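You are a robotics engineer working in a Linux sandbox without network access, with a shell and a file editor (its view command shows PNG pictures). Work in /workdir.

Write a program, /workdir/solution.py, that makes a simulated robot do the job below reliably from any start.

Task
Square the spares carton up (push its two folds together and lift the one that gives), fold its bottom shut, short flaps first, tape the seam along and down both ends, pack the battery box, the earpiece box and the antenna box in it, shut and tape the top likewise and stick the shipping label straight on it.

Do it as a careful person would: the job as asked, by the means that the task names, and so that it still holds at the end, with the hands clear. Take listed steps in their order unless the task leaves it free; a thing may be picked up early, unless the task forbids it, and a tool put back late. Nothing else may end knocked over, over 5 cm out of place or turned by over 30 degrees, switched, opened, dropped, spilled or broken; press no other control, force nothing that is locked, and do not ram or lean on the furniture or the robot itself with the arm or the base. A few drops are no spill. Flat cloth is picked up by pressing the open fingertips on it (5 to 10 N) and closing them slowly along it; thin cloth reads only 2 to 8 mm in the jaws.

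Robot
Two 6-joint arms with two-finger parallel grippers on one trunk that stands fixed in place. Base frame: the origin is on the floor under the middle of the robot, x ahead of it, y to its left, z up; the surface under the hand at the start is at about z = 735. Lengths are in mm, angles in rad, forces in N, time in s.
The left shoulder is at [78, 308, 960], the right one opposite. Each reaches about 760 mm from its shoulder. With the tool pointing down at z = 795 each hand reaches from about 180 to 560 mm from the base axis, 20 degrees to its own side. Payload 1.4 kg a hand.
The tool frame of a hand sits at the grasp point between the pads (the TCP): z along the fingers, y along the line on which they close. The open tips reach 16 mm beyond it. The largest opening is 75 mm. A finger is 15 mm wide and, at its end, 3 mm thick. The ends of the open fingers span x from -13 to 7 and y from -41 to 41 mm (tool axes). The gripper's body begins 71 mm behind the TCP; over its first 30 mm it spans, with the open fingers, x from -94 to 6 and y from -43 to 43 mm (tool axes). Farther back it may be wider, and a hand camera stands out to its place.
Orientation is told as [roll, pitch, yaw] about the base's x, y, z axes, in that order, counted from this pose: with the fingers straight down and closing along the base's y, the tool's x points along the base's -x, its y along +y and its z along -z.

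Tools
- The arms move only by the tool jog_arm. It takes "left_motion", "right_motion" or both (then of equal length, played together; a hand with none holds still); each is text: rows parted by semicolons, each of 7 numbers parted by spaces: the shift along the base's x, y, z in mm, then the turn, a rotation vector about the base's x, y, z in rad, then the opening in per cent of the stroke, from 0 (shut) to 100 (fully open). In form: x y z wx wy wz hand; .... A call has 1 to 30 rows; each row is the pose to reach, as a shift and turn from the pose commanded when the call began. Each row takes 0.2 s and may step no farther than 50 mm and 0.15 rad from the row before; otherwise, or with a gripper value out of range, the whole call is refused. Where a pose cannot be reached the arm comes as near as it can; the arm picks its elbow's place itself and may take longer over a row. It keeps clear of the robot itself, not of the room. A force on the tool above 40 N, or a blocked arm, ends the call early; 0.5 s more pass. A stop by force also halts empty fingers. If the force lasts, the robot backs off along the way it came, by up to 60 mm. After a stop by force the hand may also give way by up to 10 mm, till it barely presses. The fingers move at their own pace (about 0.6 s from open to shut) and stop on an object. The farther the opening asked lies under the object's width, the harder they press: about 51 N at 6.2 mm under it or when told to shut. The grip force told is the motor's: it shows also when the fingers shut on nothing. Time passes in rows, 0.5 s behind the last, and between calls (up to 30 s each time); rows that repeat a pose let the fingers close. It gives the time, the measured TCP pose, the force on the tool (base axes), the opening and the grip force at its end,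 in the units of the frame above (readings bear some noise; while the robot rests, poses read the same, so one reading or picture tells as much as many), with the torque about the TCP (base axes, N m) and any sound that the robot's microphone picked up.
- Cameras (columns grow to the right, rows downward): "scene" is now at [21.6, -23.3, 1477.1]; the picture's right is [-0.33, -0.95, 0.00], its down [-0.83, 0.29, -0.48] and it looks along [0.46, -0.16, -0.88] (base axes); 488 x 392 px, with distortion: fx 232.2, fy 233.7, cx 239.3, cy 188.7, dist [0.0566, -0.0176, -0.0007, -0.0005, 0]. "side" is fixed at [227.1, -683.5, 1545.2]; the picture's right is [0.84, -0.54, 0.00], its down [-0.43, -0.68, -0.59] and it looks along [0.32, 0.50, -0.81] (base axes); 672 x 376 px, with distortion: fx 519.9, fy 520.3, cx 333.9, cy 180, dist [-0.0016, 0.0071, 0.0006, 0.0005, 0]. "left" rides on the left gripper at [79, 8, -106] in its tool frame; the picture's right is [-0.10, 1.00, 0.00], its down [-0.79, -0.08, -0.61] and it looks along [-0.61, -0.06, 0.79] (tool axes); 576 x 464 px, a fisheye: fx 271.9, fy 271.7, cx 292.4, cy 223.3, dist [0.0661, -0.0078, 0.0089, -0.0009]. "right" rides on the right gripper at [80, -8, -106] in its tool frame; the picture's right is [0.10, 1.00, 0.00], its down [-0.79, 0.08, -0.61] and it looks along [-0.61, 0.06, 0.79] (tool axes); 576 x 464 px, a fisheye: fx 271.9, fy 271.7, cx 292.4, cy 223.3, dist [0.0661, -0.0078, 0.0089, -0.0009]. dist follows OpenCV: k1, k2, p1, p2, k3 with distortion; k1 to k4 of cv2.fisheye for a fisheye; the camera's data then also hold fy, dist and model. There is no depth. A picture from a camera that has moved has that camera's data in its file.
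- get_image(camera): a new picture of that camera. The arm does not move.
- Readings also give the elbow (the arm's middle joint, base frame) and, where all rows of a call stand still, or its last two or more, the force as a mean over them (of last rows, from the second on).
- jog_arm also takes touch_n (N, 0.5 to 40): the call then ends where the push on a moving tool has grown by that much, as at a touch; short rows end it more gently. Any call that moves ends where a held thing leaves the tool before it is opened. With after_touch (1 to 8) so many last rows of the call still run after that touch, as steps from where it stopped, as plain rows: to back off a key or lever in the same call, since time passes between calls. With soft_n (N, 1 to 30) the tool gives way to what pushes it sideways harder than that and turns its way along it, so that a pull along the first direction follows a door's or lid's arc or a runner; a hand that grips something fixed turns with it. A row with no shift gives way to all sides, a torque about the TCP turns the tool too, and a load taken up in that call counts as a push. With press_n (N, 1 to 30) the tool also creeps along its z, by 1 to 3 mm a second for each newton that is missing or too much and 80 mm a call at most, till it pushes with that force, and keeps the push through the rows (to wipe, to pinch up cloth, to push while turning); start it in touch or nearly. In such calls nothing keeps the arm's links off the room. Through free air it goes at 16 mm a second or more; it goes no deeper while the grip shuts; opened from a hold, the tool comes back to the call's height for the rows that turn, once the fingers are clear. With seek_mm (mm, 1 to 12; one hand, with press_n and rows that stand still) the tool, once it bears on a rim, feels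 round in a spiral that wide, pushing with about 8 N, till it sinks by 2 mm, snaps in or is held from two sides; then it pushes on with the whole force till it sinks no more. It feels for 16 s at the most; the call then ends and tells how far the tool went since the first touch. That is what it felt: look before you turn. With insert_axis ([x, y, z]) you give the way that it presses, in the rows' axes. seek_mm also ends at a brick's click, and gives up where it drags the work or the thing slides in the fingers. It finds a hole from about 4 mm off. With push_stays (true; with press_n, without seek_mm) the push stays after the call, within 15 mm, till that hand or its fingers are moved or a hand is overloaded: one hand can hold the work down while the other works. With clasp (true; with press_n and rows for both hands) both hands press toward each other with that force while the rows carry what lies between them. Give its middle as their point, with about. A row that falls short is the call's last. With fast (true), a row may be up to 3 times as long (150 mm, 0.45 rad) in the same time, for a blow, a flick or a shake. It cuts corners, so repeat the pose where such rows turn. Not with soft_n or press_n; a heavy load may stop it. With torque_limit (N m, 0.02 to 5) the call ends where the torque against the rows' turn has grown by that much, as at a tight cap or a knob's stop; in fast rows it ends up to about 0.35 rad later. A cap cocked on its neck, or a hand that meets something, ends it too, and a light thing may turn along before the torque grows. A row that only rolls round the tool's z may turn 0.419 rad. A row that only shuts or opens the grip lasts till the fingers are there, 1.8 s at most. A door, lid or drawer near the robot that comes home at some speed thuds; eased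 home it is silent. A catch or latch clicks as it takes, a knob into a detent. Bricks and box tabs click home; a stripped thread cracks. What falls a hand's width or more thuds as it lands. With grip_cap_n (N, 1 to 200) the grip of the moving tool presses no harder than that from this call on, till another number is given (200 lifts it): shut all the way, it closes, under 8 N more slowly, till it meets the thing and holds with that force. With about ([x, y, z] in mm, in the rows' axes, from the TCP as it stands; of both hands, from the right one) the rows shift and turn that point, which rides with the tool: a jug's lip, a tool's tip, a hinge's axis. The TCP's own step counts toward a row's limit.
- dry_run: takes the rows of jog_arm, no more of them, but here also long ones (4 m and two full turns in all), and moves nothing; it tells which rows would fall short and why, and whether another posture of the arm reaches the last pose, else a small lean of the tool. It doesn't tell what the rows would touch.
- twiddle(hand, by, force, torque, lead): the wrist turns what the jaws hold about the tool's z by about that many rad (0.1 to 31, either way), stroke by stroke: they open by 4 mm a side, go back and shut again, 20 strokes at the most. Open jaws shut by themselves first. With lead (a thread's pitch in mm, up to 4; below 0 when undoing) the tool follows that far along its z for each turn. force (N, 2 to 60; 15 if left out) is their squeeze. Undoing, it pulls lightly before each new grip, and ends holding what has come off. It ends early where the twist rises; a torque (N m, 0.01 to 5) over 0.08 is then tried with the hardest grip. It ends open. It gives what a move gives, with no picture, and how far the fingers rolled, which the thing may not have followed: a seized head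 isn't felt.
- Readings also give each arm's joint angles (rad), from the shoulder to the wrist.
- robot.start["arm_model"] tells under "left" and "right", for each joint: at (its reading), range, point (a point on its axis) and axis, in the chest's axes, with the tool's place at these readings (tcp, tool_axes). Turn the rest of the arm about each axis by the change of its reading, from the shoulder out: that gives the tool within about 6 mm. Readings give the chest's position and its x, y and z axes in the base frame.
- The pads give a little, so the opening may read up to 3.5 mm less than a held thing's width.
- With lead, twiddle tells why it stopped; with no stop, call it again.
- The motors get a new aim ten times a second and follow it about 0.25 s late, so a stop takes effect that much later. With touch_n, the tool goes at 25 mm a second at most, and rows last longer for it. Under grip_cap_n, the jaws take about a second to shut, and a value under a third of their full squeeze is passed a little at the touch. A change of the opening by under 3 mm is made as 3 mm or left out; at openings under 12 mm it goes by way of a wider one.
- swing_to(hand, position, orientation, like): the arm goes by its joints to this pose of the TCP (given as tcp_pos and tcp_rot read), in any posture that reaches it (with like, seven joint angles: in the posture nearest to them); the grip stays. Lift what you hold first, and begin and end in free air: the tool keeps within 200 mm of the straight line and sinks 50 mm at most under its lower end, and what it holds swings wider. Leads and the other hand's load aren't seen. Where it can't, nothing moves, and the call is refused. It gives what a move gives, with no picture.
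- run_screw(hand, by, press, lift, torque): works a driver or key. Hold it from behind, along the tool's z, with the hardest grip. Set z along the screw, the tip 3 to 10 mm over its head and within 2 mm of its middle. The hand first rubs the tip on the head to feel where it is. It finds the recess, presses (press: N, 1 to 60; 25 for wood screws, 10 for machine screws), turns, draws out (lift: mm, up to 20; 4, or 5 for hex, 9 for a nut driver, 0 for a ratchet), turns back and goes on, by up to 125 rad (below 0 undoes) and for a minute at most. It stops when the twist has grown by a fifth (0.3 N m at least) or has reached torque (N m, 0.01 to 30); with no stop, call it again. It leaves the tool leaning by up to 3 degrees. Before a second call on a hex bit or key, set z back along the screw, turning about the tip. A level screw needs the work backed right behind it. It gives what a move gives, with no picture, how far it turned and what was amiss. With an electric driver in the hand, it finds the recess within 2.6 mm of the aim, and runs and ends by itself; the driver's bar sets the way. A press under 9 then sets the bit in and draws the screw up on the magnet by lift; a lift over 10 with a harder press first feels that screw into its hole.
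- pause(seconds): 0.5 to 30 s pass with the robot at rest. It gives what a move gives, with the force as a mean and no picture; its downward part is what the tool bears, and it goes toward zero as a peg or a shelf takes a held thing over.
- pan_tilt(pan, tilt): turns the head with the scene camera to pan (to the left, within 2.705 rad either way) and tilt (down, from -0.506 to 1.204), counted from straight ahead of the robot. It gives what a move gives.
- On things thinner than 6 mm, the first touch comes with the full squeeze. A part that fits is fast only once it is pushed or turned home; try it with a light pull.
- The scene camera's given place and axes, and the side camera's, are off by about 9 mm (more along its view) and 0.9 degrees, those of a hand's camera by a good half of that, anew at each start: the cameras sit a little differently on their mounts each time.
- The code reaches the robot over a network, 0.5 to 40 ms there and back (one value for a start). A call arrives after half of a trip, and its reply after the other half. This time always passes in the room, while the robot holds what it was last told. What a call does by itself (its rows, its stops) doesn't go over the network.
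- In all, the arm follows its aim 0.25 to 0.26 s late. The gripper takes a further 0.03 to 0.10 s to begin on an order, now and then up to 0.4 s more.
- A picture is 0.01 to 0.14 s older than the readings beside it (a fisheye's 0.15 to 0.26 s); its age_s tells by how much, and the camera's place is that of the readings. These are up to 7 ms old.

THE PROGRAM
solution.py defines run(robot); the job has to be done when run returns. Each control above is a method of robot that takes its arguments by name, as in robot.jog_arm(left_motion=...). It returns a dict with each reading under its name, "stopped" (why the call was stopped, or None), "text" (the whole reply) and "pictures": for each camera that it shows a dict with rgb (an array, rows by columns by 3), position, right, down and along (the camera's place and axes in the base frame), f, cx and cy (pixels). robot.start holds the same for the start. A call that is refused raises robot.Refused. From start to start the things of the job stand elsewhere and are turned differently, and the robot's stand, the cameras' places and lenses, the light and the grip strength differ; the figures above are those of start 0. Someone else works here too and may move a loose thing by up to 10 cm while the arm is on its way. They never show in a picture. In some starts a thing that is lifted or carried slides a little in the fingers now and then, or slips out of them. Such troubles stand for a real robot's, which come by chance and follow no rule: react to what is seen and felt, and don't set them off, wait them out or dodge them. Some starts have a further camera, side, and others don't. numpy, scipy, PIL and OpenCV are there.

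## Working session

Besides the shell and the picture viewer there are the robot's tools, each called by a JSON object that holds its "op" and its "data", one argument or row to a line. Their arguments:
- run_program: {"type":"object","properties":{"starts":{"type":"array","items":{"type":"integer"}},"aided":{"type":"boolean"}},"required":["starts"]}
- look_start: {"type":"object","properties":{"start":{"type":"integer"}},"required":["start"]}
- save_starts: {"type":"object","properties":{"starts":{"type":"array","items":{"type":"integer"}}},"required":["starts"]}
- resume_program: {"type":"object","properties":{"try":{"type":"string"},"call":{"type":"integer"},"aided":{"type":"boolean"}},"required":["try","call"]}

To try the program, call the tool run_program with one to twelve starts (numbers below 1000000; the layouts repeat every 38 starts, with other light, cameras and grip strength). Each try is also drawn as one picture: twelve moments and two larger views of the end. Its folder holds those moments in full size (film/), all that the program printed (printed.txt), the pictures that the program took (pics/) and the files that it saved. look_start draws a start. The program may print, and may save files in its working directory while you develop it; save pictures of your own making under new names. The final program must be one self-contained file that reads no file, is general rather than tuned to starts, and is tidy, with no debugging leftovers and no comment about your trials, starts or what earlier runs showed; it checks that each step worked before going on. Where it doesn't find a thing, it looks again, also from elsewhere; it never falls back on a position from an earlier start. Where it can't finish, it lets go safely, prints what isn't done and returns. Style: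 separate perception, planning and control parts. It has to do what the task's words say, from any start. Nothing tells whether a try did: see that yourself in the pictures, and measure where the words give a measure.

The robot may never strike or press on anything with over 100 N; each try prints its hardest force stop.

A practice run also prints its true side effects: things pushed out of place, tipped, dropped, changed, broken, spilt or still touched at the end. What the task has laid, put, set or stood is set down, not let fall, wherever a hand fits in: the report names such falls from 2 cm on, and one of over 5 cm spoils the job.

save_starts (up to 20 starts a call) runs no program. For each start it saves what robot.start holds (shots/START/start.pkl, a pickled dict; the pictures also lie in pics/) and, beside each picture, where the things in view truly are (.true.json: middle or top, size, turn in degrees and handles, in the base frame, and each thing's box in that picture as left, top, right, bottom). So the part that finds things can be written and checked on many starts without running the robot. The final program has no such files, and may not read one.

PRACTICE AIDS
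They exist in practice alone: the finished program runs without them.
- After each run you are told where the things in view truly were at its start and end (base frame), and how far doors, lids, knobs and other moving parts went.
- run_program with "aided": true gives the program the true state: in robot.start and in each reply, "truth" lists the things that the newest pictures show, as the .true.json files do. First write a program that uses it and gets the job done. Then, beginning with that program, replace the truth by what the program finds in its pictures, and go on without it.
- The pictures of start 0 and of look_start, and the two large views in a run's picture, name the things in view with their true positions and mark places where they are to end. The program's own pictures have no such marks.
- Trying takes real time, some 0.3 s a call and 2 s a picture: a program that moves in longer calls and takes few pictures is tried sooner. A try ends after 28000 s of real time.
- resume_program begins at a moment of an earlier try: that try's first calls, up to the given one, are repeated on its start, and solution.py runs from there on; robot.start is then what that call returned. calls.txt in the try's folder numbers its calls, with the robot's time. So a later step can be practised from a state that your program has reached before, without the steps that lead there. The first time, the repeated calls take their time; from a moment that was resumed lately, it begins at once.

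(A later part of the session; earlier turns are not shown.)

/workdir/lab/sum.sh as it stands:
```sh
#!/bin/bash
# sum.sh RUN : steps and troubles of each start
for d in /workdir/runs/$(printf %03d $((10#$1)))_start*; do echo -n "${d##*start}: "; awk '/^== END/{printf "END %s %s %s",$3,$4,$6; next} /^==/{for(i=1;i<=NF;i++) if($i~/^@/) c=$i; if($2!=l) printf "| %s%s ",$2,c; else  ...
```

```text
truly, at the start (base frame, mm): spares carton middle [421.0, -137.0, 737.0], turned -84.0 degrees; battery box middle [276.0, 40.0, 749.0], turned -165.0 degrees; spares carton inside top [376.0, -142.0, 823.0], turned -84.0 degrees; earpiece box middle [465.0, 57.0, 751.0], turned 20.0 degrees; antenna box middle [415.0, 178.0, 748.0], turned -32.0 degrees; shipping label middle [576.0, 100.0, 810.0], turned -69.0 degrees; spares carton front bottom flap middle [327.0, -148.0, 737.0], turned to 0.0 degrees (shut 90.0, open 0.0); spares carton left bottom flap middle [327.0, -112.0, 744.0], turned to 0.0 degrees (shut 90.0, open 0.0); spares carton left wall middle [417.0, -102.0, 744.0], turned to 2.0 degrees (shut 90.0, open 0.0); spares carton back bottom flap middle [346.0, -316.0, 747.0], turned to 0.0 degrees (shut 90.0, open 0.0); spares carton back wall middle [439.0, -306.0, 747.0], turned to 178.0 degrees (shut 90.0, open 0.0); spares carton left top flap middle [506.0, -93.0, 744.0], turned to 0.0 degrees (shut 90.0, open 0.0); spares carton front top flap middle [514.0, -127.0, 737.0], turned to 0.0 degrees (shut 90.0, open 0.0); spares carton right bottom flap middle [353.0, -351.0, 740.0], turned to -0.0 degrees (shut 90.0, open 0.0); spares carton right wall middle [443.0, -341.0, 740.0], turned to 2.0 degrees (shut 90.0, open 0.0); spares carton back top flap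 middle [532.0, -296.0, 747.0], turned to 0.0 degrees (shut 90.0, open 0.0)
truly, at the end (base frame, mm): spares carton middle [525.0, -106.0, 787.0], turned -44.0 degrees; battery box middle [428.0, -216.0, 755.0], turned -44.0 degrees; spares carton inside top [465.0, -169.0, 743.0], turned -44.0 degrees; earpiece box middle [519.0, -138.0, 757.0], turned -44.0 degrees; antenna box middle [461.0, -168.0, 755.0], turned -42.0 degrees; shipping label middle [495.0, -133.0, 840.0], turned -135.0 degrees; red tape gun middle [414.0, -540.0, 764.0], turned 10.0 degrees; spares carton back wall middle [401.0, -229.0, 787.0], turned to 88.7 degrees (shut 90.0, open 0.0); spares carton back top flap middle [431.0, -197.0, 838.0], turned to 90.2 degrees (shut 90.0, open 0.0); spares carton right top flap middle [520.0, -221.0, 834.0], turned to 90.1 degrees (shut 90.0, open 0.0); spares carton right wall middle [551.0, -252.0, 787.0], turned to 91.3 degrees (shut 90.0, open 0.0)
truly, parts that move: spares carton front bottom flap turns from 90 (shut) to 0 (open) degrees: 0 at the start, -0.4 to 90.3 on the way, 90 at the end; spares carton left bottom flap turns from 90 (shut) to 0 (open) degrees: 0 at the start, 0 to 147.1 on the way, 89.7 at the end; spares carton left wall turns from 90 (shut) to 0 (open) degrees: 2 at the start, 2 to 135 on the way, 91.3 at the end; spares carton back bottom flap turns from 90 (shut) to 0 (open) degrees: 0 at the start, -10.3 to 90.3 on the way, 90 at the end; spares carton back wall turns from 90 (shut) to 0 (open) degrees: 178 at the start, 45 to 178 on the way, 88.7 at the end; spares carton left top flap turns from 90 (shut) to 0 (open) degrees: 0 at the start, -0.1 to 147.6 on the way, 90 at the end; spares carton front top flap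 turns from 90 (shut) to 0 (open) degrees: 0 at the start, -2.7 to 90.3 on the way, 90.3 at the end; spares carton right bottom flap turns from 90 (shut) to 0 (open) degrees: -0 at the start, -0 to 148.5 on the way, 89.7 at the end

start 20: the program ran to its end; ended at 1127 s after 570 calls; force stops 0; side effects: none; picture: runs/102_start20/film.png
truly, at the start (base frame, mm): spares carton middle [418.0, -141.0, 737.0], turned -83.0 degrees; battery box middle [487.0, 196.0, 749.0], turned 176.0 degrees; spares carton inside top [373.0, -147.0, 823.0], turned -83.0 degrees; earpiece box middle [365.0, 75.0, 751.0], turned 65.0 degrees; antenna box middle [625.0, 212.0, 748.0], turned 32.0 degrees; shipping label middle [577.0, 85.0, 810.0], turned -102.0 degrees; spares carton left bottom flap middle [324.0, -118.0, 744.0], turned to 0.0 degrees (shut 90.0, open 0.0); spares carton front bottom flap middle [324.0, -153.0, 737.0], turned to 0.0 degrees (shut 90.0, open 0.0); spares carton left wall middle [413.0, -107.0, 744.0], turned to 2.0 degrees (shut 90.0, open 0.0); spares carton back bottom flap middle [346.0, -322.0, 747.0], turned to 0.0 degrees (shut 90.0, open 0.0); spares carton back wall middle [439.0, -310.0, 747.0], turned to 178.0 degrees (shut 90.0, open 0.0); spares carton left top flap middle [502.0, -95.0, 744.0], turned to 0.0 degrees (shut 90.0, open 0.0); spares carton right bottom flap middle [354.0, -356.0, 740.0], turned to -0.0 degrees (shut 90.0, open 0.0); spares carton front top flap middle [511.0, -130.0, 737.0], turned to 0.0 degrees (shut 90.0, open 0.0); spares carton right wall middle [443.0, -345.0, 740.0], turned to 2.0 degrees (shut 90.0, open 0.0); spares carton back top flap middle [532.0, -298.0, 747.0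], turned to 0.0 degrees (shut 90.0, open 0.0)
truly, at the end (base frame, mm): spares carton middle [544.0, -107.0, 787.0], turned -43.0 degrees; battery box middle [455.0, -225.0, 755.0], turned 137.0 degrees; spares carton inside top [484.0, -171.0, 743.0], turned -43.0 degrees; earpiece box middle [538.0, -139.0, 757.0], turned 137.0 degrees; antenna box middle [482.0, -175.0, 755.0], turned -42.0 degrees; shipping label middle [516.0, -139.0, 840.0], turned -133.0 degrees; spares carton back wall middle [428.0, -237.0, 787.0], turned to 91.7 degrees (shut 90.0, open 0.0); spares carton back top flap middle [458.0, -206.0, 838.0], turned to 90.2 degrees (shut 90.0, open 0.0); red tape gun middle [630.0, -553.0, 764.0], turned 5.0 degrees; spares carton right top flap middle [542.0, -227.0, 834.0], turned to 90.2 degrees (shut 90.0, open 0.0); spares carton right wall middle [574.0, -256.0, 787.0], turned to 88.3 degrees (shut 90.0, open 0.0)
truly, parts that move: spares carton left bottom flap turns from 90 (shut) to 0 (open) degrees: 0 at the start, 0 to 147.4 on the way, 89.7 at the end; spares carton front bottom flap turns from 90 (shut) to 0 (open) degrees: 0 at the start, -0.2 to 90.3 on the way, 90 at the end; spares carton left wall turns from 90 (shut) to 0 (open) degrees: 2 at the start, 2 to 135 on the way, 88.3 at the end; spares carton back bottom flap turns from 90 (shut) to 0 (open) degrees: 0 at the start, -10.8 to 90.3 on the way, 90 at the end; spares carton back wall turns from 90 (shut) to 0 (open) degrees: 178 at the start, 45 to 178 on the way, 91.7 at the end; spares carton left top flap turns from 90 (shut) to 0 (open) degrees: 0 at the start, 0 to 147 on the way, 90 at the end; spares carton right bottom flap turns from 90 (shut) to 0 (open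) degrees: -0 at the start, -0 to 150.7 on the way, 89.7 at the end; spares carton front top flap turns from 90 (shut) to 0 (open) degrees: 0 at the start, -2.4 to 90.3 on the way, 90.3 at the end
#96 Trouble: the antenna box is not between the fingers.
#108 Trouble: the antenna box is not between the fingers.

start 21: the program ran to its end; ended at 1075 s after 527 calls; force stops 0; side effects: none; picture: runs/102_start21/film.png
truly, at the start (base frame, mm): spares carton middle [405.0, -264.0, 737.0], turned -59.0 degrees; battery box middle [372.0, 123.0, 749.0], turned 168.0 degrees; spares carton inside top [367.0, -287.0, 823.0], turned -59.0 degrees; earpiece box middle [294.0, -25.0, 751.0], turned -20.0 degrees; antenna box middle [491.0, -24.0, 748.0], turned 107.0 degrees; shipping label middle [626.0, 75.0, 810.0], turned -86.0 degrees; spares carton left bottom flap middle [310.0, -280.0, 744.0], turned to 0.0 degrees (shut 90.0, open 0.0); spares carton left wall middle [387.0, -234.0, 744.0], turned to 2.0 degrees (shut 90.0, open 0.0); spares carton front bottom flap middle [325.0, -312.0, 737.0], turned to 0.0 degrees (shut 90.0, open 0.0); spares carton left top flap middle [464.0, -188.0, 744.0], turned to 0.0 degrees (shut 90.0, open 0.0); spares carton front top flap middle [486.0, -216.0, 737.0], turned to 0.0 degrees (shut 90.0, open 0.0); spares carton back bottom flap middle [412.0, -458.0, 747.0], turned to 0.0 degrees (shut 90.0, open 0.0); spares carton back wall middle [492.0, -410.0, 747.0], turned to 178.0 degrees (shut 90.0, open 0.0); spares carton back top flap middle [573.0, -362.0, 747.0], turned to 0.0 degrees (shut 90.0, open 0.0); red tape gun middle [515.0, -600.0, 764.0], turned 15.0 degrees; leaflet middle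 [756.0, -222.0, 868.0], turned -87.0 degrees
truly, at the end (base frame, mm): spares carton middle [530.0, -125.0, 787.0], turned -43.0 degrees; battery box middle [437.0, -238.0, 755.0], turned 137.0 degrees; spares carton inside top [471.0, -188.0, 743.0], turned -43.0 degrees; earpiece box middle [528.0, -159.0, 757.0], turned -43.0 degrees; antenna box middle [472.0, -187.0, 755.0], turned 138.0 degrees; shipping label middle [505.0, -153.0, 840.0], turned -135.0 degrees; red tape gun middle [516.0, -595.0, 764.0], turned 15.0 degrees; spares carton back wall middle [412.0, -252.0, 787.0], turned to 90.3 degrees (shut 90.0, open 0.0); spares carton back top flap middle [441.0, -221.0, 838.0], turned to 90.2 degrees (shut 90.0, open 0.0); spares carton right top flap middle [528.0, -243.0, 834.0], turned to 90.0 degrees (shut 90.0, open 0.0); spares carton right wall middle [560.0, -272.0, 787.0], turned to 89.7 degrees (shut 90.0, open 0.0); spares carton back bottom flap middle [441.0, -221.0, 737.0], turned to 90.0 degrees (shut 90.0, open 0.0)
truly, parts that move: spares carton left bottom flap turns from 90 (shut) to 0 (open) degrees: 0 at the start, 0 to 145.6 on the way, 89.7 at the end; spares carton left wall turns from 90 (shut) to 0 (open) degrees: 2 at the start, 2 to 135 on the way, 89.7 at the end; spares carton front bottom flap turns from 90 (shut) to 0 (open) degrees: 0 at the start, -0.7 to 90.3 on the way, 90 at the end; spares carton left top flap turns from 90 (shut) to 0 (open) degrees: 0 at the start, 0 to 146.7 on the way, 90 at the end; spares carton front top flap turns from 90 (shut) to 0 (open) degrees: 0 at the start, -2.9 to 90.3 on the way, 90.3 at the end; spares carton back bottom flap turns from 90 (shut) to 0 (open) degrees: 0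 at the start, -10.3 to 90.3 on the way, 90 at the end; spares carton back wall turns from 90 (shut) to 0 (open) degrees: 178 at the start, 45 to 178 on the way, 90.3 at the end; spares carton back top flap turns from 90 (shut) to 0 (open) degrees: 0 at the start, -1.3 to 90.3 on the way, 90.2 at the end
#85 Trouble: the earpiece box is not between the fingers.

start 22: the program ran to its end; ended at 1036 s after 515 calls; force stops 0; side effects: none; picture: runs/102_start22/film.png
truly, at the start (base frame, mm): spares carton middle [389.0, -172.0, 737.0], turned -84.0 degrees; battery box middle [391.0, 19.0, 749.0], turned 104.0 degrees; spares carton inside top [345.0, -176.0, 823.0], turned -84.0 degrees; earpiece box middle [530.0, 144.0, 751.0], turned -97.0 degrees; antenna box middle [401.0, 154.0, 748.0], turned 104.0 degrees; shipping label middle [634.0, 22.0, 810.0], turned -104.0 degrees; spares carton back wall middle [406.0, -341.0, 747.0], turned to 178.0 degrees (shut 90.0, open 0.0); spares carton front bottom flap middle [296.0, -181.0, 737.0], turned to 0.0 degrees (shut 90.0, open 0.0); spares carton left wall middle [386.0, -137.0, 744.0], turned to 2.0 degrees (shut 90.0, open 0.0); spares carton back bottom flap middle [312.0, -350.0, 747.0], turned to 0.0 degrees (shut 90.0, open 0.0); spares carton left bottom flap middle [296.0, -145.0, 744.0], turned to 0.0 degrees (shut 90.0, open 0.0); spares carton right wall middle [409.0, -376.0, 740.0], turned to 2.0 degrees (shut 90.0, open 0.0); spares carton front top flap middle [483.0, -163.0, 737.0], turned to 0.0 degrees (shut 90.0, open 0.0); spares carton right bottom flap middle [320.0, -384.0, 740.0], turned to -0.0 degrees (shut 90.0, open 0.0); spares carton back top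 flap middle [499.0, -332.0, 747.0], turned to 0.0 degrees (shut 90.0, open 0.0); spares carton left top flap middle [475.0, -128.0, 744.0], turned to 0.0 degrees (shut 90.0, open 0.0)
truly, at the end (base frame, mm): spares carton middle [544.0, -123.0, 787.0], turned -43.0 degrees; battery box middle [455.0, -240.0, 755.0], turned 137.0 degrees; spares carton inside top [484.0, -186.0, 743.0], turned -43.0 degrees; earpiece box middle [542.0, -159.0, 757.0], turned -43.0 degrees; antenna box middle [482.0, -189.0, 755.0], turned 140.0 degrees; shipping label middle [517.0, -152.0, 840.0], turned -134.0 degrees; spares carton back wall middle [430.0, -254.0, 787.0], turned to 92.2 degrees (shut 90.0, open 0.0); spares carton back top flap middle [459.0, -223.0, 838.0], turned to 90.2 degrees (shut 90.0, open 0.0); red tape gun middle [599.0, -546.0, 764.0], turned 6.0 degrees; spares carton right top flap middle [543.0, -244.0, 834.0], turned to 90.0 degrees (shut 90.0, open 0.0); spares carton right wall middle [575.0, -272.0, 787.0], turned to 87.8 degrees (shut 90.0, open 0.0); spares carton back bottom flap middle [459.0, -223.0, 737.0], turned to 90.0 degrees (shut 90.0, open 0.0)
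truly, parts that move: spares carton back wall turns from 90 (shut) to 0 (open) degrees: 178 at the start, 45 to 178 on the way, 92.2 at the end; spares carton front bottom flap turns from 90 (shut) to 0 (open) degrees: 0 at the start, -0.8 to 90.3 on the way, 90 at the end; spares carton left wall turns from 90 (shut) to 0 (open) degrees: 2 at the start, 2 to 135 on the way, 87.8 at the end; spares carton back bottom flap turns from 90 (shut) to 0 (open) degrees: 0 at the start, -10.4 to 90.3 on the way, 90 at the end; spares carton left bottom flap turns from 90 (shut) to 0 (open) degrees: 0 at the start, 0 to 147.2 on the way, 89.7 at the end; spares carton right wall turns from 90 (shut) to 0 (open) degrees: 2 at the start, 2 to 135 on the way, 87.8 at the end; spares carton front top flap turns from 90 (shut) to 0 (open) degrees: 0 at the start, -2.1 to 90.3 on the way, 90.3 at the end; spares carton right bottom flap turns from 90 (shut) to 0 (open) degrees: -0 at the start, -0 to 148 on the way, 89.7 at the end

start 23: the program ran to its end; ended at 1070 s after 554 calls; force stops 0; side effects: none; picture: runs/102_start23/film.png
truly, at the start (base frame, mm): spares carton middle [400.0, -95.0, 737.0], turned -90.0 degrees; battery box middle [295.0, 110.0, 749.0], turned 0.0 degrees; spares carton inside top [355.0, -95.0, 823.0], turned -90.0 degrees; earpiece box middle [443.0, 87.0, 751.0], turned -73.0 degrees; antenna box middle [368.0, 259.0, 748.0], turned 5.0 degrees; shipping label middle [550.0, 150.0, 810.0], turned -90.0 degrees; spares carton front bottom flap middle [306.0, -95.0, 737.0], turned to 0.0 degrees (shut 90.0, open 0.0); spares carton left bottom flap middle [310.0, -60.0, 744.0], turned to 0.0 degrees (shut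 90.0, open 0.0); spares carton left wall middle [400.0, -60.0, 744.0], turned to 2.0 degrees (shut 90.0, open 0.0); spares carton back bottom flap middle [306.0, -265.0, 747.0], turned to 0.0 degrees (shut 90.0, open 0.0); spares carton back wall middle [400.0, -265.0, 747.0], turned to 178.0 degrees (shut 90.0, open 0.0); spares carton left top flap middle [490.0, -60.0, 744.0], turned to 0.0 degrees (shut 90.0, open 0.0); spares carton front top flap middle [494.0, -95.0, 737.0], turned to 0.0 degrees (shut 90.0, open 0.0); spares carton back top flap middle [494.0, -265.0, 747.0], turned to 0.0 degrees (shut 90.0, open 0.0); label feeder middle [576.0, 150.0, 772.0], turned -90.0 degrees; red tape gun middle [414.0, -516.0, 764.0], turned 10.0 degrees
truly, at the end (base frame, mm): spares carton middle [549.0, -101.0, 787.0], turned -46.0 degrees; battery box middle [448.0, -207.0, 755.0], turned -46.0 degrees; spares carton inside top [486.0, -161.0, 743.0], turned -46.0 degrees; earpiece box middle [538.0, -128.0, 757.0], turned -46.0 degrees; antenna box middle [481.0, -160.0, 755.0], turned -44.0 degrees; shipping label middle [507.0, -118.0, 840.0], turned -136.0 degrees
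truly, parts that move: spares carton front bottom flap turns from 90 (shut) to 0 (open) degrees: 0 at the start, -0.2 to 90.3 on the way, 90 at the end; spares carton left bottom flap turns from 90 (shut) to 0 (open) degrees: 0 at the start, -0.1 to 147 on the way, 89.7 at the end; spares carton left wall turns from 90 (shut) to 0 (open) degrees: 2 at the start, 2 to 135 on the way, 91.8 at the end; spares carton back bottom flap turns from 90 (shut) to 0 (open) degrees: 0 at the start, -10.2 to 90.3 on the way, 90 at the end; spares carton back wall turns from 90 (shut) to 0 (open) degrees: 178 at the start, 45 to 178 on the way, 88.2 at the end; spares carton left top flap turns from 90 (shut) to 0 (open) degrees: 0 at the start, -0.6 to 147.4 on the way, 90.2 at the end; spares carton front top flap turns from 90 (shut) to 0 (open) degrees: 0 at the start, -2.8 to 90.3 on the way, 90.3 at the end; spares carton back top flap turns from 90 (shut) to 0 (open) degrees: 0 at the start, -4.9 to 90.3 on the way, 90.2 at the end
#462 Trouble: a move ended early: right hand out of reach, approached as far as the arm can: ro
#463 Trouble: a move ended early: right hand out of reach, approached as far as the arm can: ro
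#521 Trouble: the gun was not found.

start 25: the program ran to its end; ended at 1040 s after 519 calls; force stops 0; side effects: none; picture: runs/102_start25/film.png
truly, at the start (base frame, mm): spares carton middle [384.0, -200.0, 737.0], turned -78.0 degrees; battery box middle [434.0, 163.0, 749.0], turned 146.0 degrees; spares carton inside top [341.0, -210.0, 823.0], turned -78.0 degrees; earpiece box middle [438.0, 7.0, 751.0], turned -88.0 degrees; antenna box middle [310.0, 36.0, 748.0], turned -66.0 degrees; shipping label middle [594.0, 106.0, 810.0], turned -94.0 degrees; spares carton left wall middle [377.0, -166.0, 744.0], turned to 2.0 degrees (shut 90.0, open 0.0); spares carton left bottom flap middle [289.0, -185.0, 744.0], turned to 0.0 degrees (shut 90.0, open 0.0); spares carton front bottom flap middle [293.0, -220.0, 737.0], turned to 0.0 degrees (shut 90.0, open 0.0); spares carton left top flap middle [465.0, -147.0, 744.0], turned to 0.0 degrees (shut 90.0, open 0.0); spares carton front top flap middle [476.0, -180.0, 737.0], turned to 0.0 degrees (shut 90.0, open 0.0); spares carton back wall middle [421.0, -366.0, 747.0], turned to 178.0 degrees (shut 90.0, open 0.0); spares carton back bottom flap middle [329.0, -386.0, 747.0], turned to 0.0 degrees (shut 90.0, open 0.0); spares carton back top flap middle [513.0, -346.0, 747.0], turned to 0.0 degrees (shut 90.0, open 0.0); red tape gun middle [486.0, -557.0, 764.0], turned 4.0 degrees; leaflet middle [772.0, -207.0, 868.0], turned -84.0 degrees
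truly, at the end (base frame, mm): spares carton middle [533.0, -124.0, 787.0], turned -42.0 degrees; battery box middle [449.0, -245.0, 755.0], turned 138.0 degrees; spares carton inside top [474.0, -188.0, 743.0], turned -42.0 degrees; earpiece box middle [527.0, -154.0, 757.0], turned -42.0 degrees; antenna box middle [468.0, -192.0, 755.0], turned -39.0 degrees; shipping label middle [505.0, -153.0, 840.0], turned -132.0 degrees; red tape gun middle [487.0, -554.0, 764.0], turned 5.0 degrees; spares carton back wall middle [419.0, -256.0, 787.0], turned to 91.9 degrees (shut 90.0, open 0.0); spares carton back top flap middle [449.0, -224.0, 838.0], turned to 90.2 degrees (shut 90.0, open 0.0); spares carton right top flap middle [533.0, -244.0, 834.0], turned to 90.0 degrees (shut 90.0, open 0.0); spares carton right wall middle [566.0, -272.0, 787.0], turned to 88.1 degrees (shut 90.0, open 0.0); spares carton back bottom flap middle [449.0, -224.0, 737.0], turned to 90.0 degrees (shut 90.0, open 0.0)
truly, parts that move: spares carton left wall turns from 90 (shut) to 0 (open) degrees: 2 at the start, 2 to 135 on the way, 88.1 at the end; spares carton left bottom flap turns from 90 (shut) to 0 (open) degrees: 0 at the start, 0 to 147.5 on the way, 89.7 at the end; spares carton front bottom flap turns from 90 (shut) to 0 (open) degrees: 0 at the start, -0.1 to 90.3 on the way, 90 at the end; spares carton left top flap turns from 90 (shut) to 0 (open) degrees: 0 at the start, 0 to 147.3 on the way, 90 at the end; spares carton front top flap turns from 90 (shut) to 0 (open) degrees: 0 at the start, -2.8 to 90.3 on the way, 90.3 at the end; spares carton back wall turns from 90 (shut) to 0 (open) degrees: 178 at the start, 45 to 178 on the way, 91.9 at the end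; spares carton back bottom flap turns from 90 (shut) to 0 (open) degrees: 0 at the start, -12.6 to 90.3 on the way, 90 at the end; spares carton back top flap turns from 90 (shut) to 0 (open) degrees: 0 at the start, -1.5 to 90.3 on the way, 90.2 at the end
```

```bash
cd /workdir; lab/sum.sh 102 | sed -E 's/( @[0-9]+)+ \|/ |/g' | cut -c1-520
```

```text
12: | 1@66 | 2@77 | 3@185 | 4@194 | 5@244 | 6@303 | 7@346 | 8@408 | 9@458 | 10@516 | 11@540 @550 END @552 t1120 real1344
13: | 1@66 | 2@77 @87 [the earpiece box is not between the fingers.] | 3@243 | 4@253 | 5@302 | 6@361 | 7@404 [the earpiece box was not found.] @424 [the earpiece box was not found.] @447 [the earpiece box was not found.] END @467 t817 real919
14: | 1@66 | 2@77 | 3@147 | 4@156 | 5@205 | 6@262 | 7@305 [the battery box is not between the fingers.] | 8@390 | 9@488 | 10@545 | 11@569 @579 END @581 t1177 real1408
15: | 1@66 | 2@77 | 3@168 | 4@177 @187 @197 @205 [the back flap does not give.] @215 @223 [the flap is not between the fingers.] @231 [the flap is not between the fingers.] @239 [the flap is not between the fingers.] END @244 t467 real544
16: | 1@66 | 2@77 @87 @98 @113 [a move ended early: stopped in row 2 (left hand): the force on the too] | 3@186 | 4@195 | 5@245 | 6@303 | 7@346 | 8@408 | 9@458 | 10@517 | 11@541 @551 END @553 t1126 real1343
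17: | 1@66 | 2@77 | 3@147 | 4@156 | 5@205 | 6@263 | 7@306 | 8@368 | 9@418 | 10@476 | 11@500 @510 END @512 t1016 real1198
19: | 1@66 | 2@77 | 3@147 | 4@156 | 5@205 | 6@263 | 7@306 | 8@368 | 9@426 | 10@483 | 11@507 @517 END @519 t1058 real1274
20: | 1@66 | 2@77 @87 [the antenna box is not between the fingers.] @99 [the antenna box is not between the fingers.] | 3@193 | 4@202 | 5@259 | 6@317 | 7@360 | 8@424 | 9@474 | 10@533 | 11@557 @567 END @569 t1124 real1363
21: | 1@66 | 2@77 [the earpiece box is not between the fingers.] | 3@159 | 4@168 | 5@217 | 6@276 | 7@319 | 8@381 | 9@431 | 10@490 | 11@514 @524 END @526 t1072 real1273
22: | 1@66 | 2@77 | 3@147 | 4@156 | 5@206 | 6@265 | 7@308 | 8@370 | 9@420 | 10@478 | 11@502 @512 END @514 t1033 real1229
23: | 1@66 | 2@77 | 3@147 | 4@156 | 5@205 | 6@262 | 7@305 | 8@367 | 9@417 [a move ended early: right hand out of reach, approached as far as the ] [a move ended early: right hand out of reach, approached as far as the ] | 10@483 | 11@507 [the gun was not found.] @521 [the gun was not found.] @537 [the gun was not found.] END @553 t1068 real1269
25: | 1@66 | 2@77 | 3@147 | 4@156 | 5@205 | 6@265 | 7@308 | 8@373 | 9@423 | 10@482 | 11@506 @516 END @518 t1037 real1252
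```

```bash
cd /workdir && cp -r src tmp/src_102 && wc -l src/*.py && cat src/job.py | head -420
```

```text
   216 src/control.py
    89 src/eyes.py
   262 src/geometry.py
   739 src/job.py
   520 src/perception.py
   802 src/planning.py
   252 src/things.py
  2880 total
from eyes import *

# ======================================================================================================================
# The steps of the job
# ======================================================================================================================

FINGERTIPS = Load(TIP * EZ)
BOX_SQUEEZE = 22.0


def succeeds(action):
    try:
        action()
    except Failed as trouble:
        print(f'Trouble: {trouble}.')
        return False
    return True


class Job:
    """Each step looks first, and returns True if it finds its work done; else it does the next part of that work."""

    def __init__(self, robot):
        self.arms = Arms(robot)
        self.eyes = Eyes(robot, self.arms)
        self.things = self.arms.things
        self.layout = self.grip = self.grasp = self.gun_spot = self.carried = None
        self.unfolded, self.overfolded, self.packed, self.unchecked, self.tapings = set(), [], set(), False, 0

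    def plan(self):
        """What is to be done, the step that does it, and how many turns it may take."""
        return [('look the table over', self.survey, 4),
                ('move the tape gun aside', lambda: self.move_gun(self.layout.aside), 8),
                ('square the carton up', self.square_up, 18),
                ('stand the carton on end', self.stand_up, 7),
                ('fold the bottom shut', self.fold_shut, 18),
                ('tape the bottom', self.tape, 14),
                ('turn the carton over', self.turn_over, 10),
                ('pack the boxes', self.pack, 20),
                ('fold the top shut', self.fold_shut, 18),
                ('tape the top', self.tape, 14),
                ('stick the label on', self.label, 6),
                ('put the tape gun back', lambda: self.move_gun(self.layout.back), 8)]

    def repeat(self, step, turns):
        for _ in range(turns):
            try:
                if step():
                    return True
            except Failed as trouble:
                print(f'Trouble: {trouble}.')
                self.let_go()
        return False

    def let_go(self):
        """Sets down what is held, and frees both hands. What fails is tried once more after the rest."""
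        parts = [self.put_gun_back, self.put_box_back]
        parts += [partial(part, hand) for part in (self.arms.release, self.arms.draw_back) for hand in HANDS]
        for part in [part for part in parts if not succeeds(part)]:
            succeeds(part)

    def stand_clear(self):
        self.arms.rest()
        return True

    @property
    def carton(self):
        return self.things['carton']

    @property
    def table(self):
        return self.things['table']

    # Looking ----------------------------------------------------------------------------------------------------------

    def survey(self):
        if 'scene' not in self.eyes.mounts:
            self.eyes.calibrate_head()
        table = self.eyes.find('table', find_table)
        leaflet = self.eyes.search(lambda picture: find_leaflet(picture, table))
        if leaflet:
            self.things['leaflet'] = leaflet
        self.see_feeder()
        for hand in HANDS:
            if hand not in self.eyes.mounts:
                self.eyes.calibrate_arm(hand, self.see_flat)
        fixed = self.arms.obstacles('table', 'gun', 'carton', *BOX_SIZES)
        self.layout = Layout(table, fixed, self.see_gun(), self.see_flat())
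        self.see_boxes()
        return True

    def see_feeder(self):
        guess = Feeder(self.table.x + 350, self.table.y - 170, 0)
        return self.eyes.find('feeder', lambda picture: find_feeder(picture, guess, 200, self.table))

    def see_gun(self):
        guess = Gun(self.table.x + 210, self.table.y - 820, 0)
        return self.eyes.find('gun', lambda picture: find_gun(picture, guess, 200, range(-48, 97, 8), self.table))

    def see_flat(self):
        guess = Tube(self.table.x + 190, self.table.y - 430, -90)
        return self.eyes.find('carton', lambda picture: find_flat(picture, guess, 200, range(-180, 0, 6), self.table))

    def see_box(self, name):
        """A box as the head sees it; failing that, as behind the carton, the left hand looks down on it."""
        def finder(picture):
            box = find_box(picture, Box(self.table.x + 190, self.table.y - 190, 0, name), 300, self.table)
            return box if box and not is_hidden(picture, box, self.carton) else None

        box, last = self.eyes.search(finder), self.things.get(name)
        if last and not box:
            outward = unit(EZ + 0.3 * unit(np.r_[last.xy - self.carton.xy, 0]))
            box = find_box(self.eyes.look_at('left', last.origin, outward, 330), last, 150, self.table)
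        return self.eyes.note(name, box)

    def see_boxes(self):
        return [self.see_box(name) for name in BOX_SIZES if name not in self.packed]

    def see_carton(self, *guesses, turn=20):
        """The carton in the likeliest of these states, each given with its doubts."""
        return self.eyes.find('carton', lambda picture: find_likeliest(picture, guesses, turn, self.table))

    def see_lying(self):
        tube = self.carton
        return self.see_carton(*[(replace(tube, angle=angle), {'angle': np.maximum(angle + vec(-10, 0, 10), 2)})
                                 for angle in ((2, 30, 60, 90) if tube.angle > 10 else (2,))])

    def see_standing(self):
        doubts = {side: range(-15, 106, 10) for side in self.unfolded}
        self.unfolded = set()
        return self.see_carton((self.carton, doubts))

    # Moving things on the table ---------------------------------------------------------------------------------------

    def drag(self, ways, name, force):
        """The hands bear on a thing with their fingertips and take it along."""
        def aims(stations, down, onward=0.0):
            return {hand: [way.aim(i, 0, onward * unit(way.tip(i) - way.tip(i - 1) + 1e-6) - down * EZ) for i in stations]
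                    for hand, way in ways.items()}

        for hand, way in ways.items():
            self.arms.loads[hand] = FINGERTIPS
            self.arms.travel(hand, workable(way, f'drag the {name}').aim(0, 0))
        self.eyes.confirm(name, hand if len(ways) == 1 else None)
        last = len(way.p) - 1
        self.arms.go(step=8, **aims([1], 0))
        self.arms.go(rise=2.5, **aims([1, 1], force))
        level = self.arms.point(hand)[2]
        for i in range(2, last):
            self.arms.go(step=10, turn=0.05, **aims([i], force, 0.45 * force + 0.2))
            if self.arms.point(hand)[2] < level - 15:
                raise Failed(f'the fingertips slipped off the {name}')
        self.arms.go(step=15, **aims([last - 1, last], 0))
        self.arms.loads.update(dict.fromkeys(ways, Load()))

    def drag_carton(self, spot):
        self.drag(shut_dragging_ways(self.carton, spot, self.arms.obstacles('carton')), 'carton', 5)
        self.things['carton'] = self.carton.put(spot)

    def park_box(self, keep_out):
        """Slides one box out of the way or into reach; False if none needs it."""
        boxes = self.see_boxes()
        moves = parking_moves(boxes, keep_out, self.arms.obstacles('table', *BOX_SIZES), self.layout)
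        if moves:
            self.slide_box(*moves[0])
        return bool(moves)

    def slide_box(self, box, goal):
        way = sliding_way(box, goal, self.arms.around('left', box.name))
        self.grip_box(box, way)
        self.things[box.name] = goal
        self.arms.go(step=12, left=[way.aim(i) for i in CARRYING])
        self.arms.go(step=15, cap=200, left=[Aim(grip=(box.size[1] + 14) / STROKE)] * 3 + [way.aim(-1)])

    def grip_box(self, box, way):
        opening = opening_for(box, self.arms.obstacles(box.name))
        self.arms.travel('left', workable(way, f'take the {box.name}').aim(0, opening))
        self.eyes.confirm(box.name, 'left')
        self.arms.go(step=12, left=way.aim(1))
        self.arms.jaws('left', *[0] * 10, cap=BOX_SQUEEZE)
        self.check_box(box, 10)

    def check_box(self, box, slack=4):
        if np.abs(self.arms.width('left') + 1 - box.size[1:]).min() > slack:
            raise Failed(f'the {box.name} is not between the fingers')

    def pinch(self, way):
        """The left hand comes down over an upright flap and shuts on it."""
        self.arms.travel('left', way.aim(0, 60))
        self.arms.go(step=15, left=way.aim(1))
        self.arms.jaws('left', 30, 10, 0, 0, 0, cap=200)
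        self.check_pinch()

    def check_pinch(self):
        if not 1 < self.arms.width('left') < 7:
            raise Failed('the flap is not between the fingers')

    def unpinch(self):
        self.arms.go(left=[Aim(push=ZERO)] + [Aim(grip=grip) for grip in (15, 30, 45, 60)])
        aim = self.arms.aims['left']
        self.arms.go(step=15, left=Aim(aim.p - 45 * aim.R[:, 2] + 15 * EZ))

    def tow(self, spot):
        way = workable(towing_way(self.carton, spot, self.arms.around('left', 'carton')), 'tow the carton')
        self.pinch(way)
        self.things['carton'] = self.carton.put(spot)
        self.arms.go(step=10, turn=0.04, left=[way.aim(i, push=0.8 * EZ) for i in CARRYING])
        self.unpinch()

    # The tape gun -----------------------------------------------------------------------------------------------------

    def take_gun(self, way):
        gun = self.things['gun']
        self.arms.travel('right', workable(way, 'take the tape gun').aim(0, 60))
        self.eyes.confirm('gun', 'right')
        self.arms.go(step=15, right=way.aim(1))
        self.arms.go(cap=200, right=[Aim(grip=grip) for grip in (40, 30, 0, 0, 0)])
        self.check_gun()
        self.grip, self.grasp, self.gun_spot = gun.local(way.p[1]), gun.R.T @ way.R[1], self.things.pop('gun')
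        self.arms.loads['right'] = Load((Gun.ROLLER - self.grip) @ self.grasp, (Gun.BALANCE - self.grip) @ self.grasp,
                                        Gun.WEIGHT, gun_balls(self.grasp, self.grip))
        self.arms.go(step=10, right=Aim(way.p[1] + 25 * EZ))
        self.check_gun()

    def check_gun(self):
        if not 17 < self.arms.width('right') < 27:
            raise Failed("the tape gun's handle is not between the fingers")

    def put_gun(self, spot):
        p, R = spot.world(self.grip), spot.R @ self.grasp
        self.arms.go(turn=0.08, right=Aim(p + 25 * EZ, R))
        self.arms.go(step=8, right=Aim(p))
        self.arms.loads['right'], self.things['gun'], self.grasp = Load(), spot, None
        self.arms.go(right=[Aim(), Aim(), Aim(grip=30), Aim(grip=45), Aim(grip=60), Aim(), Aim(p + 55 * EZ)])

    def put_gun_back(self):
        if self.grasp is not None and self.arms.width('right') < 10:
            self.grasp = None
        if self.grasp is not None:
            spot = self.gun_spot
            self.arms.go(right=[Aim(push=ZERO), Aim(self.arms.aims['right'].p + 20 * EZ)])
            self.arms.travel('right', Aim(spot.world(self.grip) + 55 * EZ, spot.R @ self.grasp))
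            self.put_gun(spot)

    def move_gun(self, spot, leeway=18):
        gun, obstacles = self.see_gun(), self.arms.around('right', 'gun')
        if gun.near(spot, leeway, leeway / 2):
            return True
        way = gun_moving_way(gun, spot, obstacles)
        if way.score < 0.1 and gun.yaw > -10 and gun_moving_way(gun, gun, obstacles).score < 0.1:
            return self.drag({'right': gun_nudging_way(gun, obstacles)}, 'gun', 0)
        self.take_gun(way)
        self.put_gun(spot)

    # Squaring the carton up -------------------------------------------------------------------------------------------

    def square_up(self):
        tube = self.see_lying()
        if tube.angle > 84:
            return True
        if tube.angle < 10:
            if self.park_box(self.layout.keep_out(tube)):
                return False
            if not self.layout.suits(tube):
                stop = self.layout.next_stop(tube)
                self.drag(flat_dragging_ways(tube, stop, self.arms.obstacles('carton')), 'carton', 5)
                self.things['carton'] = tube.put(stop)
                return False
        line, score = squaring_line(tube, self.arms.obstacles('carton'))
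        if score < -0.15:
            raise Failed('the hands have no room to square the carton up')
        self.raise_wall(line)
        self.overfold(line)

    def raise_wall(self, tube):
        """Pushes the two folds together and lifts the one that gives."""
        arms, rows = self.arms, [row for row in RAISING if row[0] > min(tube.angle, 85) - 4]
        angle, force, lag, lean = rows[0]
        arms.travel('left', backing_aim(tube, 25, 60))
        arms.travel('right', raising_aim(tube, angle, 25, lag - 60, lean))
        self.eyes.confirm('carton')
        self.things['carton'] = replace(self.carton, angle=92)
        for out, push, down in ((18, 0, 3), (2, 3, 3), (2, 0.3 * force, 6), (2, 0.6 * force, 7)):
            arms.go(step=8, rise=2, left=backing_aim(tube, out, 0, push=push * tube.a - down * EZ),
                    right=raising_aim(tube, angle, out, lag + 3, lean, -push * tube.a - 2 * EZ * (angle < 10)))
            self.check_folds(tube, angle)
        for angle, force, lag, lean in rows:
            arms.go(step=4 if angle < 12 else 10, rise=2.5, left=Aim(push=force * tube.a - (3 + force / 6) * EZ),
                    right=raising_aim(tube, angle, 2 + 0.4 * lag, lag, lean, -force * tube.a))
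            self.check_folds(tube, angle)

    def check_folds(self, tube, angle):
        left, right = (tube.local(self.arms.point(hand))[0] for hand in HANDS)
        if right - left < 2 * Tube.HALF_FLOOR + Tube.WALL * cos(angle) - 45:
            raise Failed('a fingertip slipped off its fold')

    def overfold(self, tube):
        """Holds the wall far beyond square for a while, so that it springs back to square."""
        arms = self.arms
        arms.go(turn=0.07, left=backing_aim(tube, 3, 3, 1.5, 2 * tube.a - 3 * EZ))
        arms.go(step=10, right=[overfolding_aim(tube, angle, 2) for angle in (100, 110, 118)] + [overfolding_aim(tube, 120, 1, 3)])
        arms.pause(20)
        p = arms.aims['left'].p
        arms.go(step=15, left=[Aim(push=ZERO), Aim(p - 40 * tube.a + 30 * EZ), Aim(p - 120 * tube.a + 200 * EZ)])
        arms.go(step=10, right=overfolding_aim(tube, 137, 1, 3))
        arms.pause(25)
        arms.go(step=10, right=[overfolding_aim(tube, angle) for angle in range(130, 60, -10)])
        arms.go(right=Aim(arms.aims['right'].p + 30 * tube.a + 50 * EZ))

    def stand_up(self):
        """Pinches the upper bottom flap, and stands the carton on its top flaps."""
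        arms, spot = self.arms, self.layout.standing
        if isinstance(self.carton, Tube):
            self.see_lying()
        else:
            self.see_carton((self.carton, {}), (self.layout.flat.toward(spot, 0.5), {'angle': (80, 90, 100)}), turn=30)
        if isinstance(self.carton, Carton):
            return True
        tube, obstacles = self.carton, self.arms.around('left', 'carton')
        spot = choose(around(spot, (-20, 0, 20), range(-60, 31, 30), (-15, 0, 10)), lambda carton: (
            room([carton], arms.obstacles('carton', 'table')) / 20, tipping_way(tube, carton, obstacles).score + 0.3))
        way = tipping_way(tube, spot, obstacles)
        if way.score <= 0:
            return self.drag({'right': tube_nudging_way(tube, self.arms.around('right', 'carton'))}, 'carton', 0)
        arms.travel('left', way.aim(0, 70))
        arms.go(step=15, cap=200, left=[way.aim(1)] + [Aim(grip=25)] * 3)
        self.things['carton'] = spot
        arms.go(left=[Aim(*between((way.p[1], way.R[1]), (way.p[2], way.R[2]), share), grip)
                      for share, grip in ((0.25, 18), (0.5, 12), (0.75, 6), (1, 0), (1, 0), (1, 0))])
        self.check_pinch()
        arms.go(step=12, turn=0.05, left=[way.aim(i, push=row[4] * EZ) for i, row in enumerate(TIPPING[1:], 3)])
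        arms.go(step=15, left=[Aim(grip=grip, push=ZERO) for grip in (8, 16, 24, 32, 40)] + [way.aim(-1)])

    # Folding flaps ----------------------------------------------------------------------------------------------------

    def fold_shut(self):
        carton = self.see_standing()
        taping_spot = self.layout.taping[carton.rim]
        standing = [side for side in SHORT_FLAPS if not self.lies_flat(side)]
        if standing and carton.back < 30:
            way = short_folding_way(carton, standing[0], self.arms.around('right', 'carton'))
            spot = carton if way.score > 0.2 else self.layout.folding(carton, self.arms.obstacles('carton', 'table'))
            if way.score > 0 and carton.near(spot, 15, 4):
                self.fold_short_flap(standing[0], way)
            else:
                self.tow(spot)
        elif carton.back < 30 and not carton.near(taping_spot, 20, 5):
            self.tow(taping_spot)
        else:
            return self.fold_long_flaps()

    def lies_flat(self, side):
        """A short flap that springs back too far would jam the long ones, so it is overfolded twice if in doubt."""
        times = self.overfolded.count(side)
        return times > 0 and getattr(self.carton, side) > (84 if times == 1 else 66)

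    def fold_short_flap(self, side, way):
        arms, angle = self.arms, getattr(self.carton, side)
        first = min(1 + np.abs(SHORT_FOLD[1:] - angle).argmin(), ON_TIPS)
        arms.loads['right'] = FINGERTIPS
        arms.travel('right', Aim(way.p[first] + 28 * EZ, way.R[first], 0))
        self.unfolded.add(side)
        if first < ON_TIPS:
            arms.go(step=8, right=[way.aim(i, push=-7 * EZ) for i in range(first, ON_TIPS)])
            tip = way.tip(ON_TIPS) * vec(1, 1, 0) + arms.point('right') * EZ
            if tip[2] > way.tip(ON_TIPS - 1)[2] + 15:
                raise Failed(f'the {side} flap does not give')
            arms.go(rise=3, right=[tip_aim(tip, way.R[i], push=-2.5 * EZ) for i in (ON_TIPS - 1, ON_TIPS)])
        self.overfold_flap(side, way)
        arms.go(right=[way.aim(i, push=ZERO) for i in range(len(SHORT_FOLD) - 2, ON_TIPS - 4, -1)])
        self.things['carton'] = replace(self.carton, **{side: 88})

    def overfold_flap(self, side, way):
        """Holds a short flap far beyond flat for a while, so that it springs back to flat."""
        arms, down = self.arms, np.interp(SHORT_FOLD, (110, 160), (3, 5))
        for i in (ON_TIPS + 1, ON_TIPS + 2):
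            for force in range(3, 17, 3):
                arms.go(step=8, right=way.aim(i, push=-force * EZ))
                if arms.point('right')[2] < way.tip(i)[2] + 5:
                    break
            else:
                raise Failed(f'the {side} flap is stuck')
        arms.go(step=8, turn=0.06, right=[way.aim(i, push=-down[i] * EZ) for i in range(ON_TIPS + 3, len(down))])
        arms.pause(10)
        self.overfolded.append(side)

    def fold_long_flaps(self):
        standing = [side for side in LONG_FLAPS if getattr(self.carton, side) < 33]
        if standing:
            self.fold_long_flap(standing[0])
        return not standing

    def fold_long_flap(self, side):
        arms, outward = self.arms, self.carton.crease(side)[1][:, 0]
        way = workable(long_folding_way(self.carton, side, self.arms.around('left', 'carton')), 'fold a long flap')
        down = np.interp(LONG_FOLD, (0, 25, 45, 60, 90), (10, 11, 9, 14, 14))
        inward = np.interp(LONG_FOLD, (0, 10, 20, 45), (0, 3, 3, 0))
        arms.travel('left', way.aim(0, 0))
        self.unfolded.add(side)
        aims = [way.aim(i, 0, -down[i] * EZ - inward[i] * outward) for i in range(len(down))]
        for first, last in ((1, 1), (2, 4), (5, 5), (6, 6), (7, 9)):
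            arms.go(step=10, turn=0.07, left=aims[first:last + 1])
            if arms.point('left')[2] > way.tip(last)[2] + (18 if last < 9 else 25):
                self.overfolded = []
                raise Failed(f'the {side} flap does not give')
        if arms.point('left')[2] < self.carton.rim - 15:
            raise Failed(f'the fingertips slipped off the {side} flap')
        arms.pause(6)
        arms.go(left=[Aim(push=ZERO), Aim(way.p[-1] + 45 * EZ + 5 * outward),
                      Aim(way.p[-1] + 95 * EZ + 15 * outward, way.R[-3])])
        self.things['carton'], self.unfolded = replace(self.carton, **{side: 52}), set()

    # Taping -----------------------------------------------------------------------------------------------------------

    def tape(self):
        ajar = replace(self.carton, front=52, back=52), {side: (10, 52) for side in self.unfolded}
        carton, spot = self.see_carton(ajar, (self.carton.shut(), {})), self.layout.taping[self.carton.rim]
        self.unfolded = set()
        if carton.front > 80 and self.is_taped():
            self.tapings = 0
```

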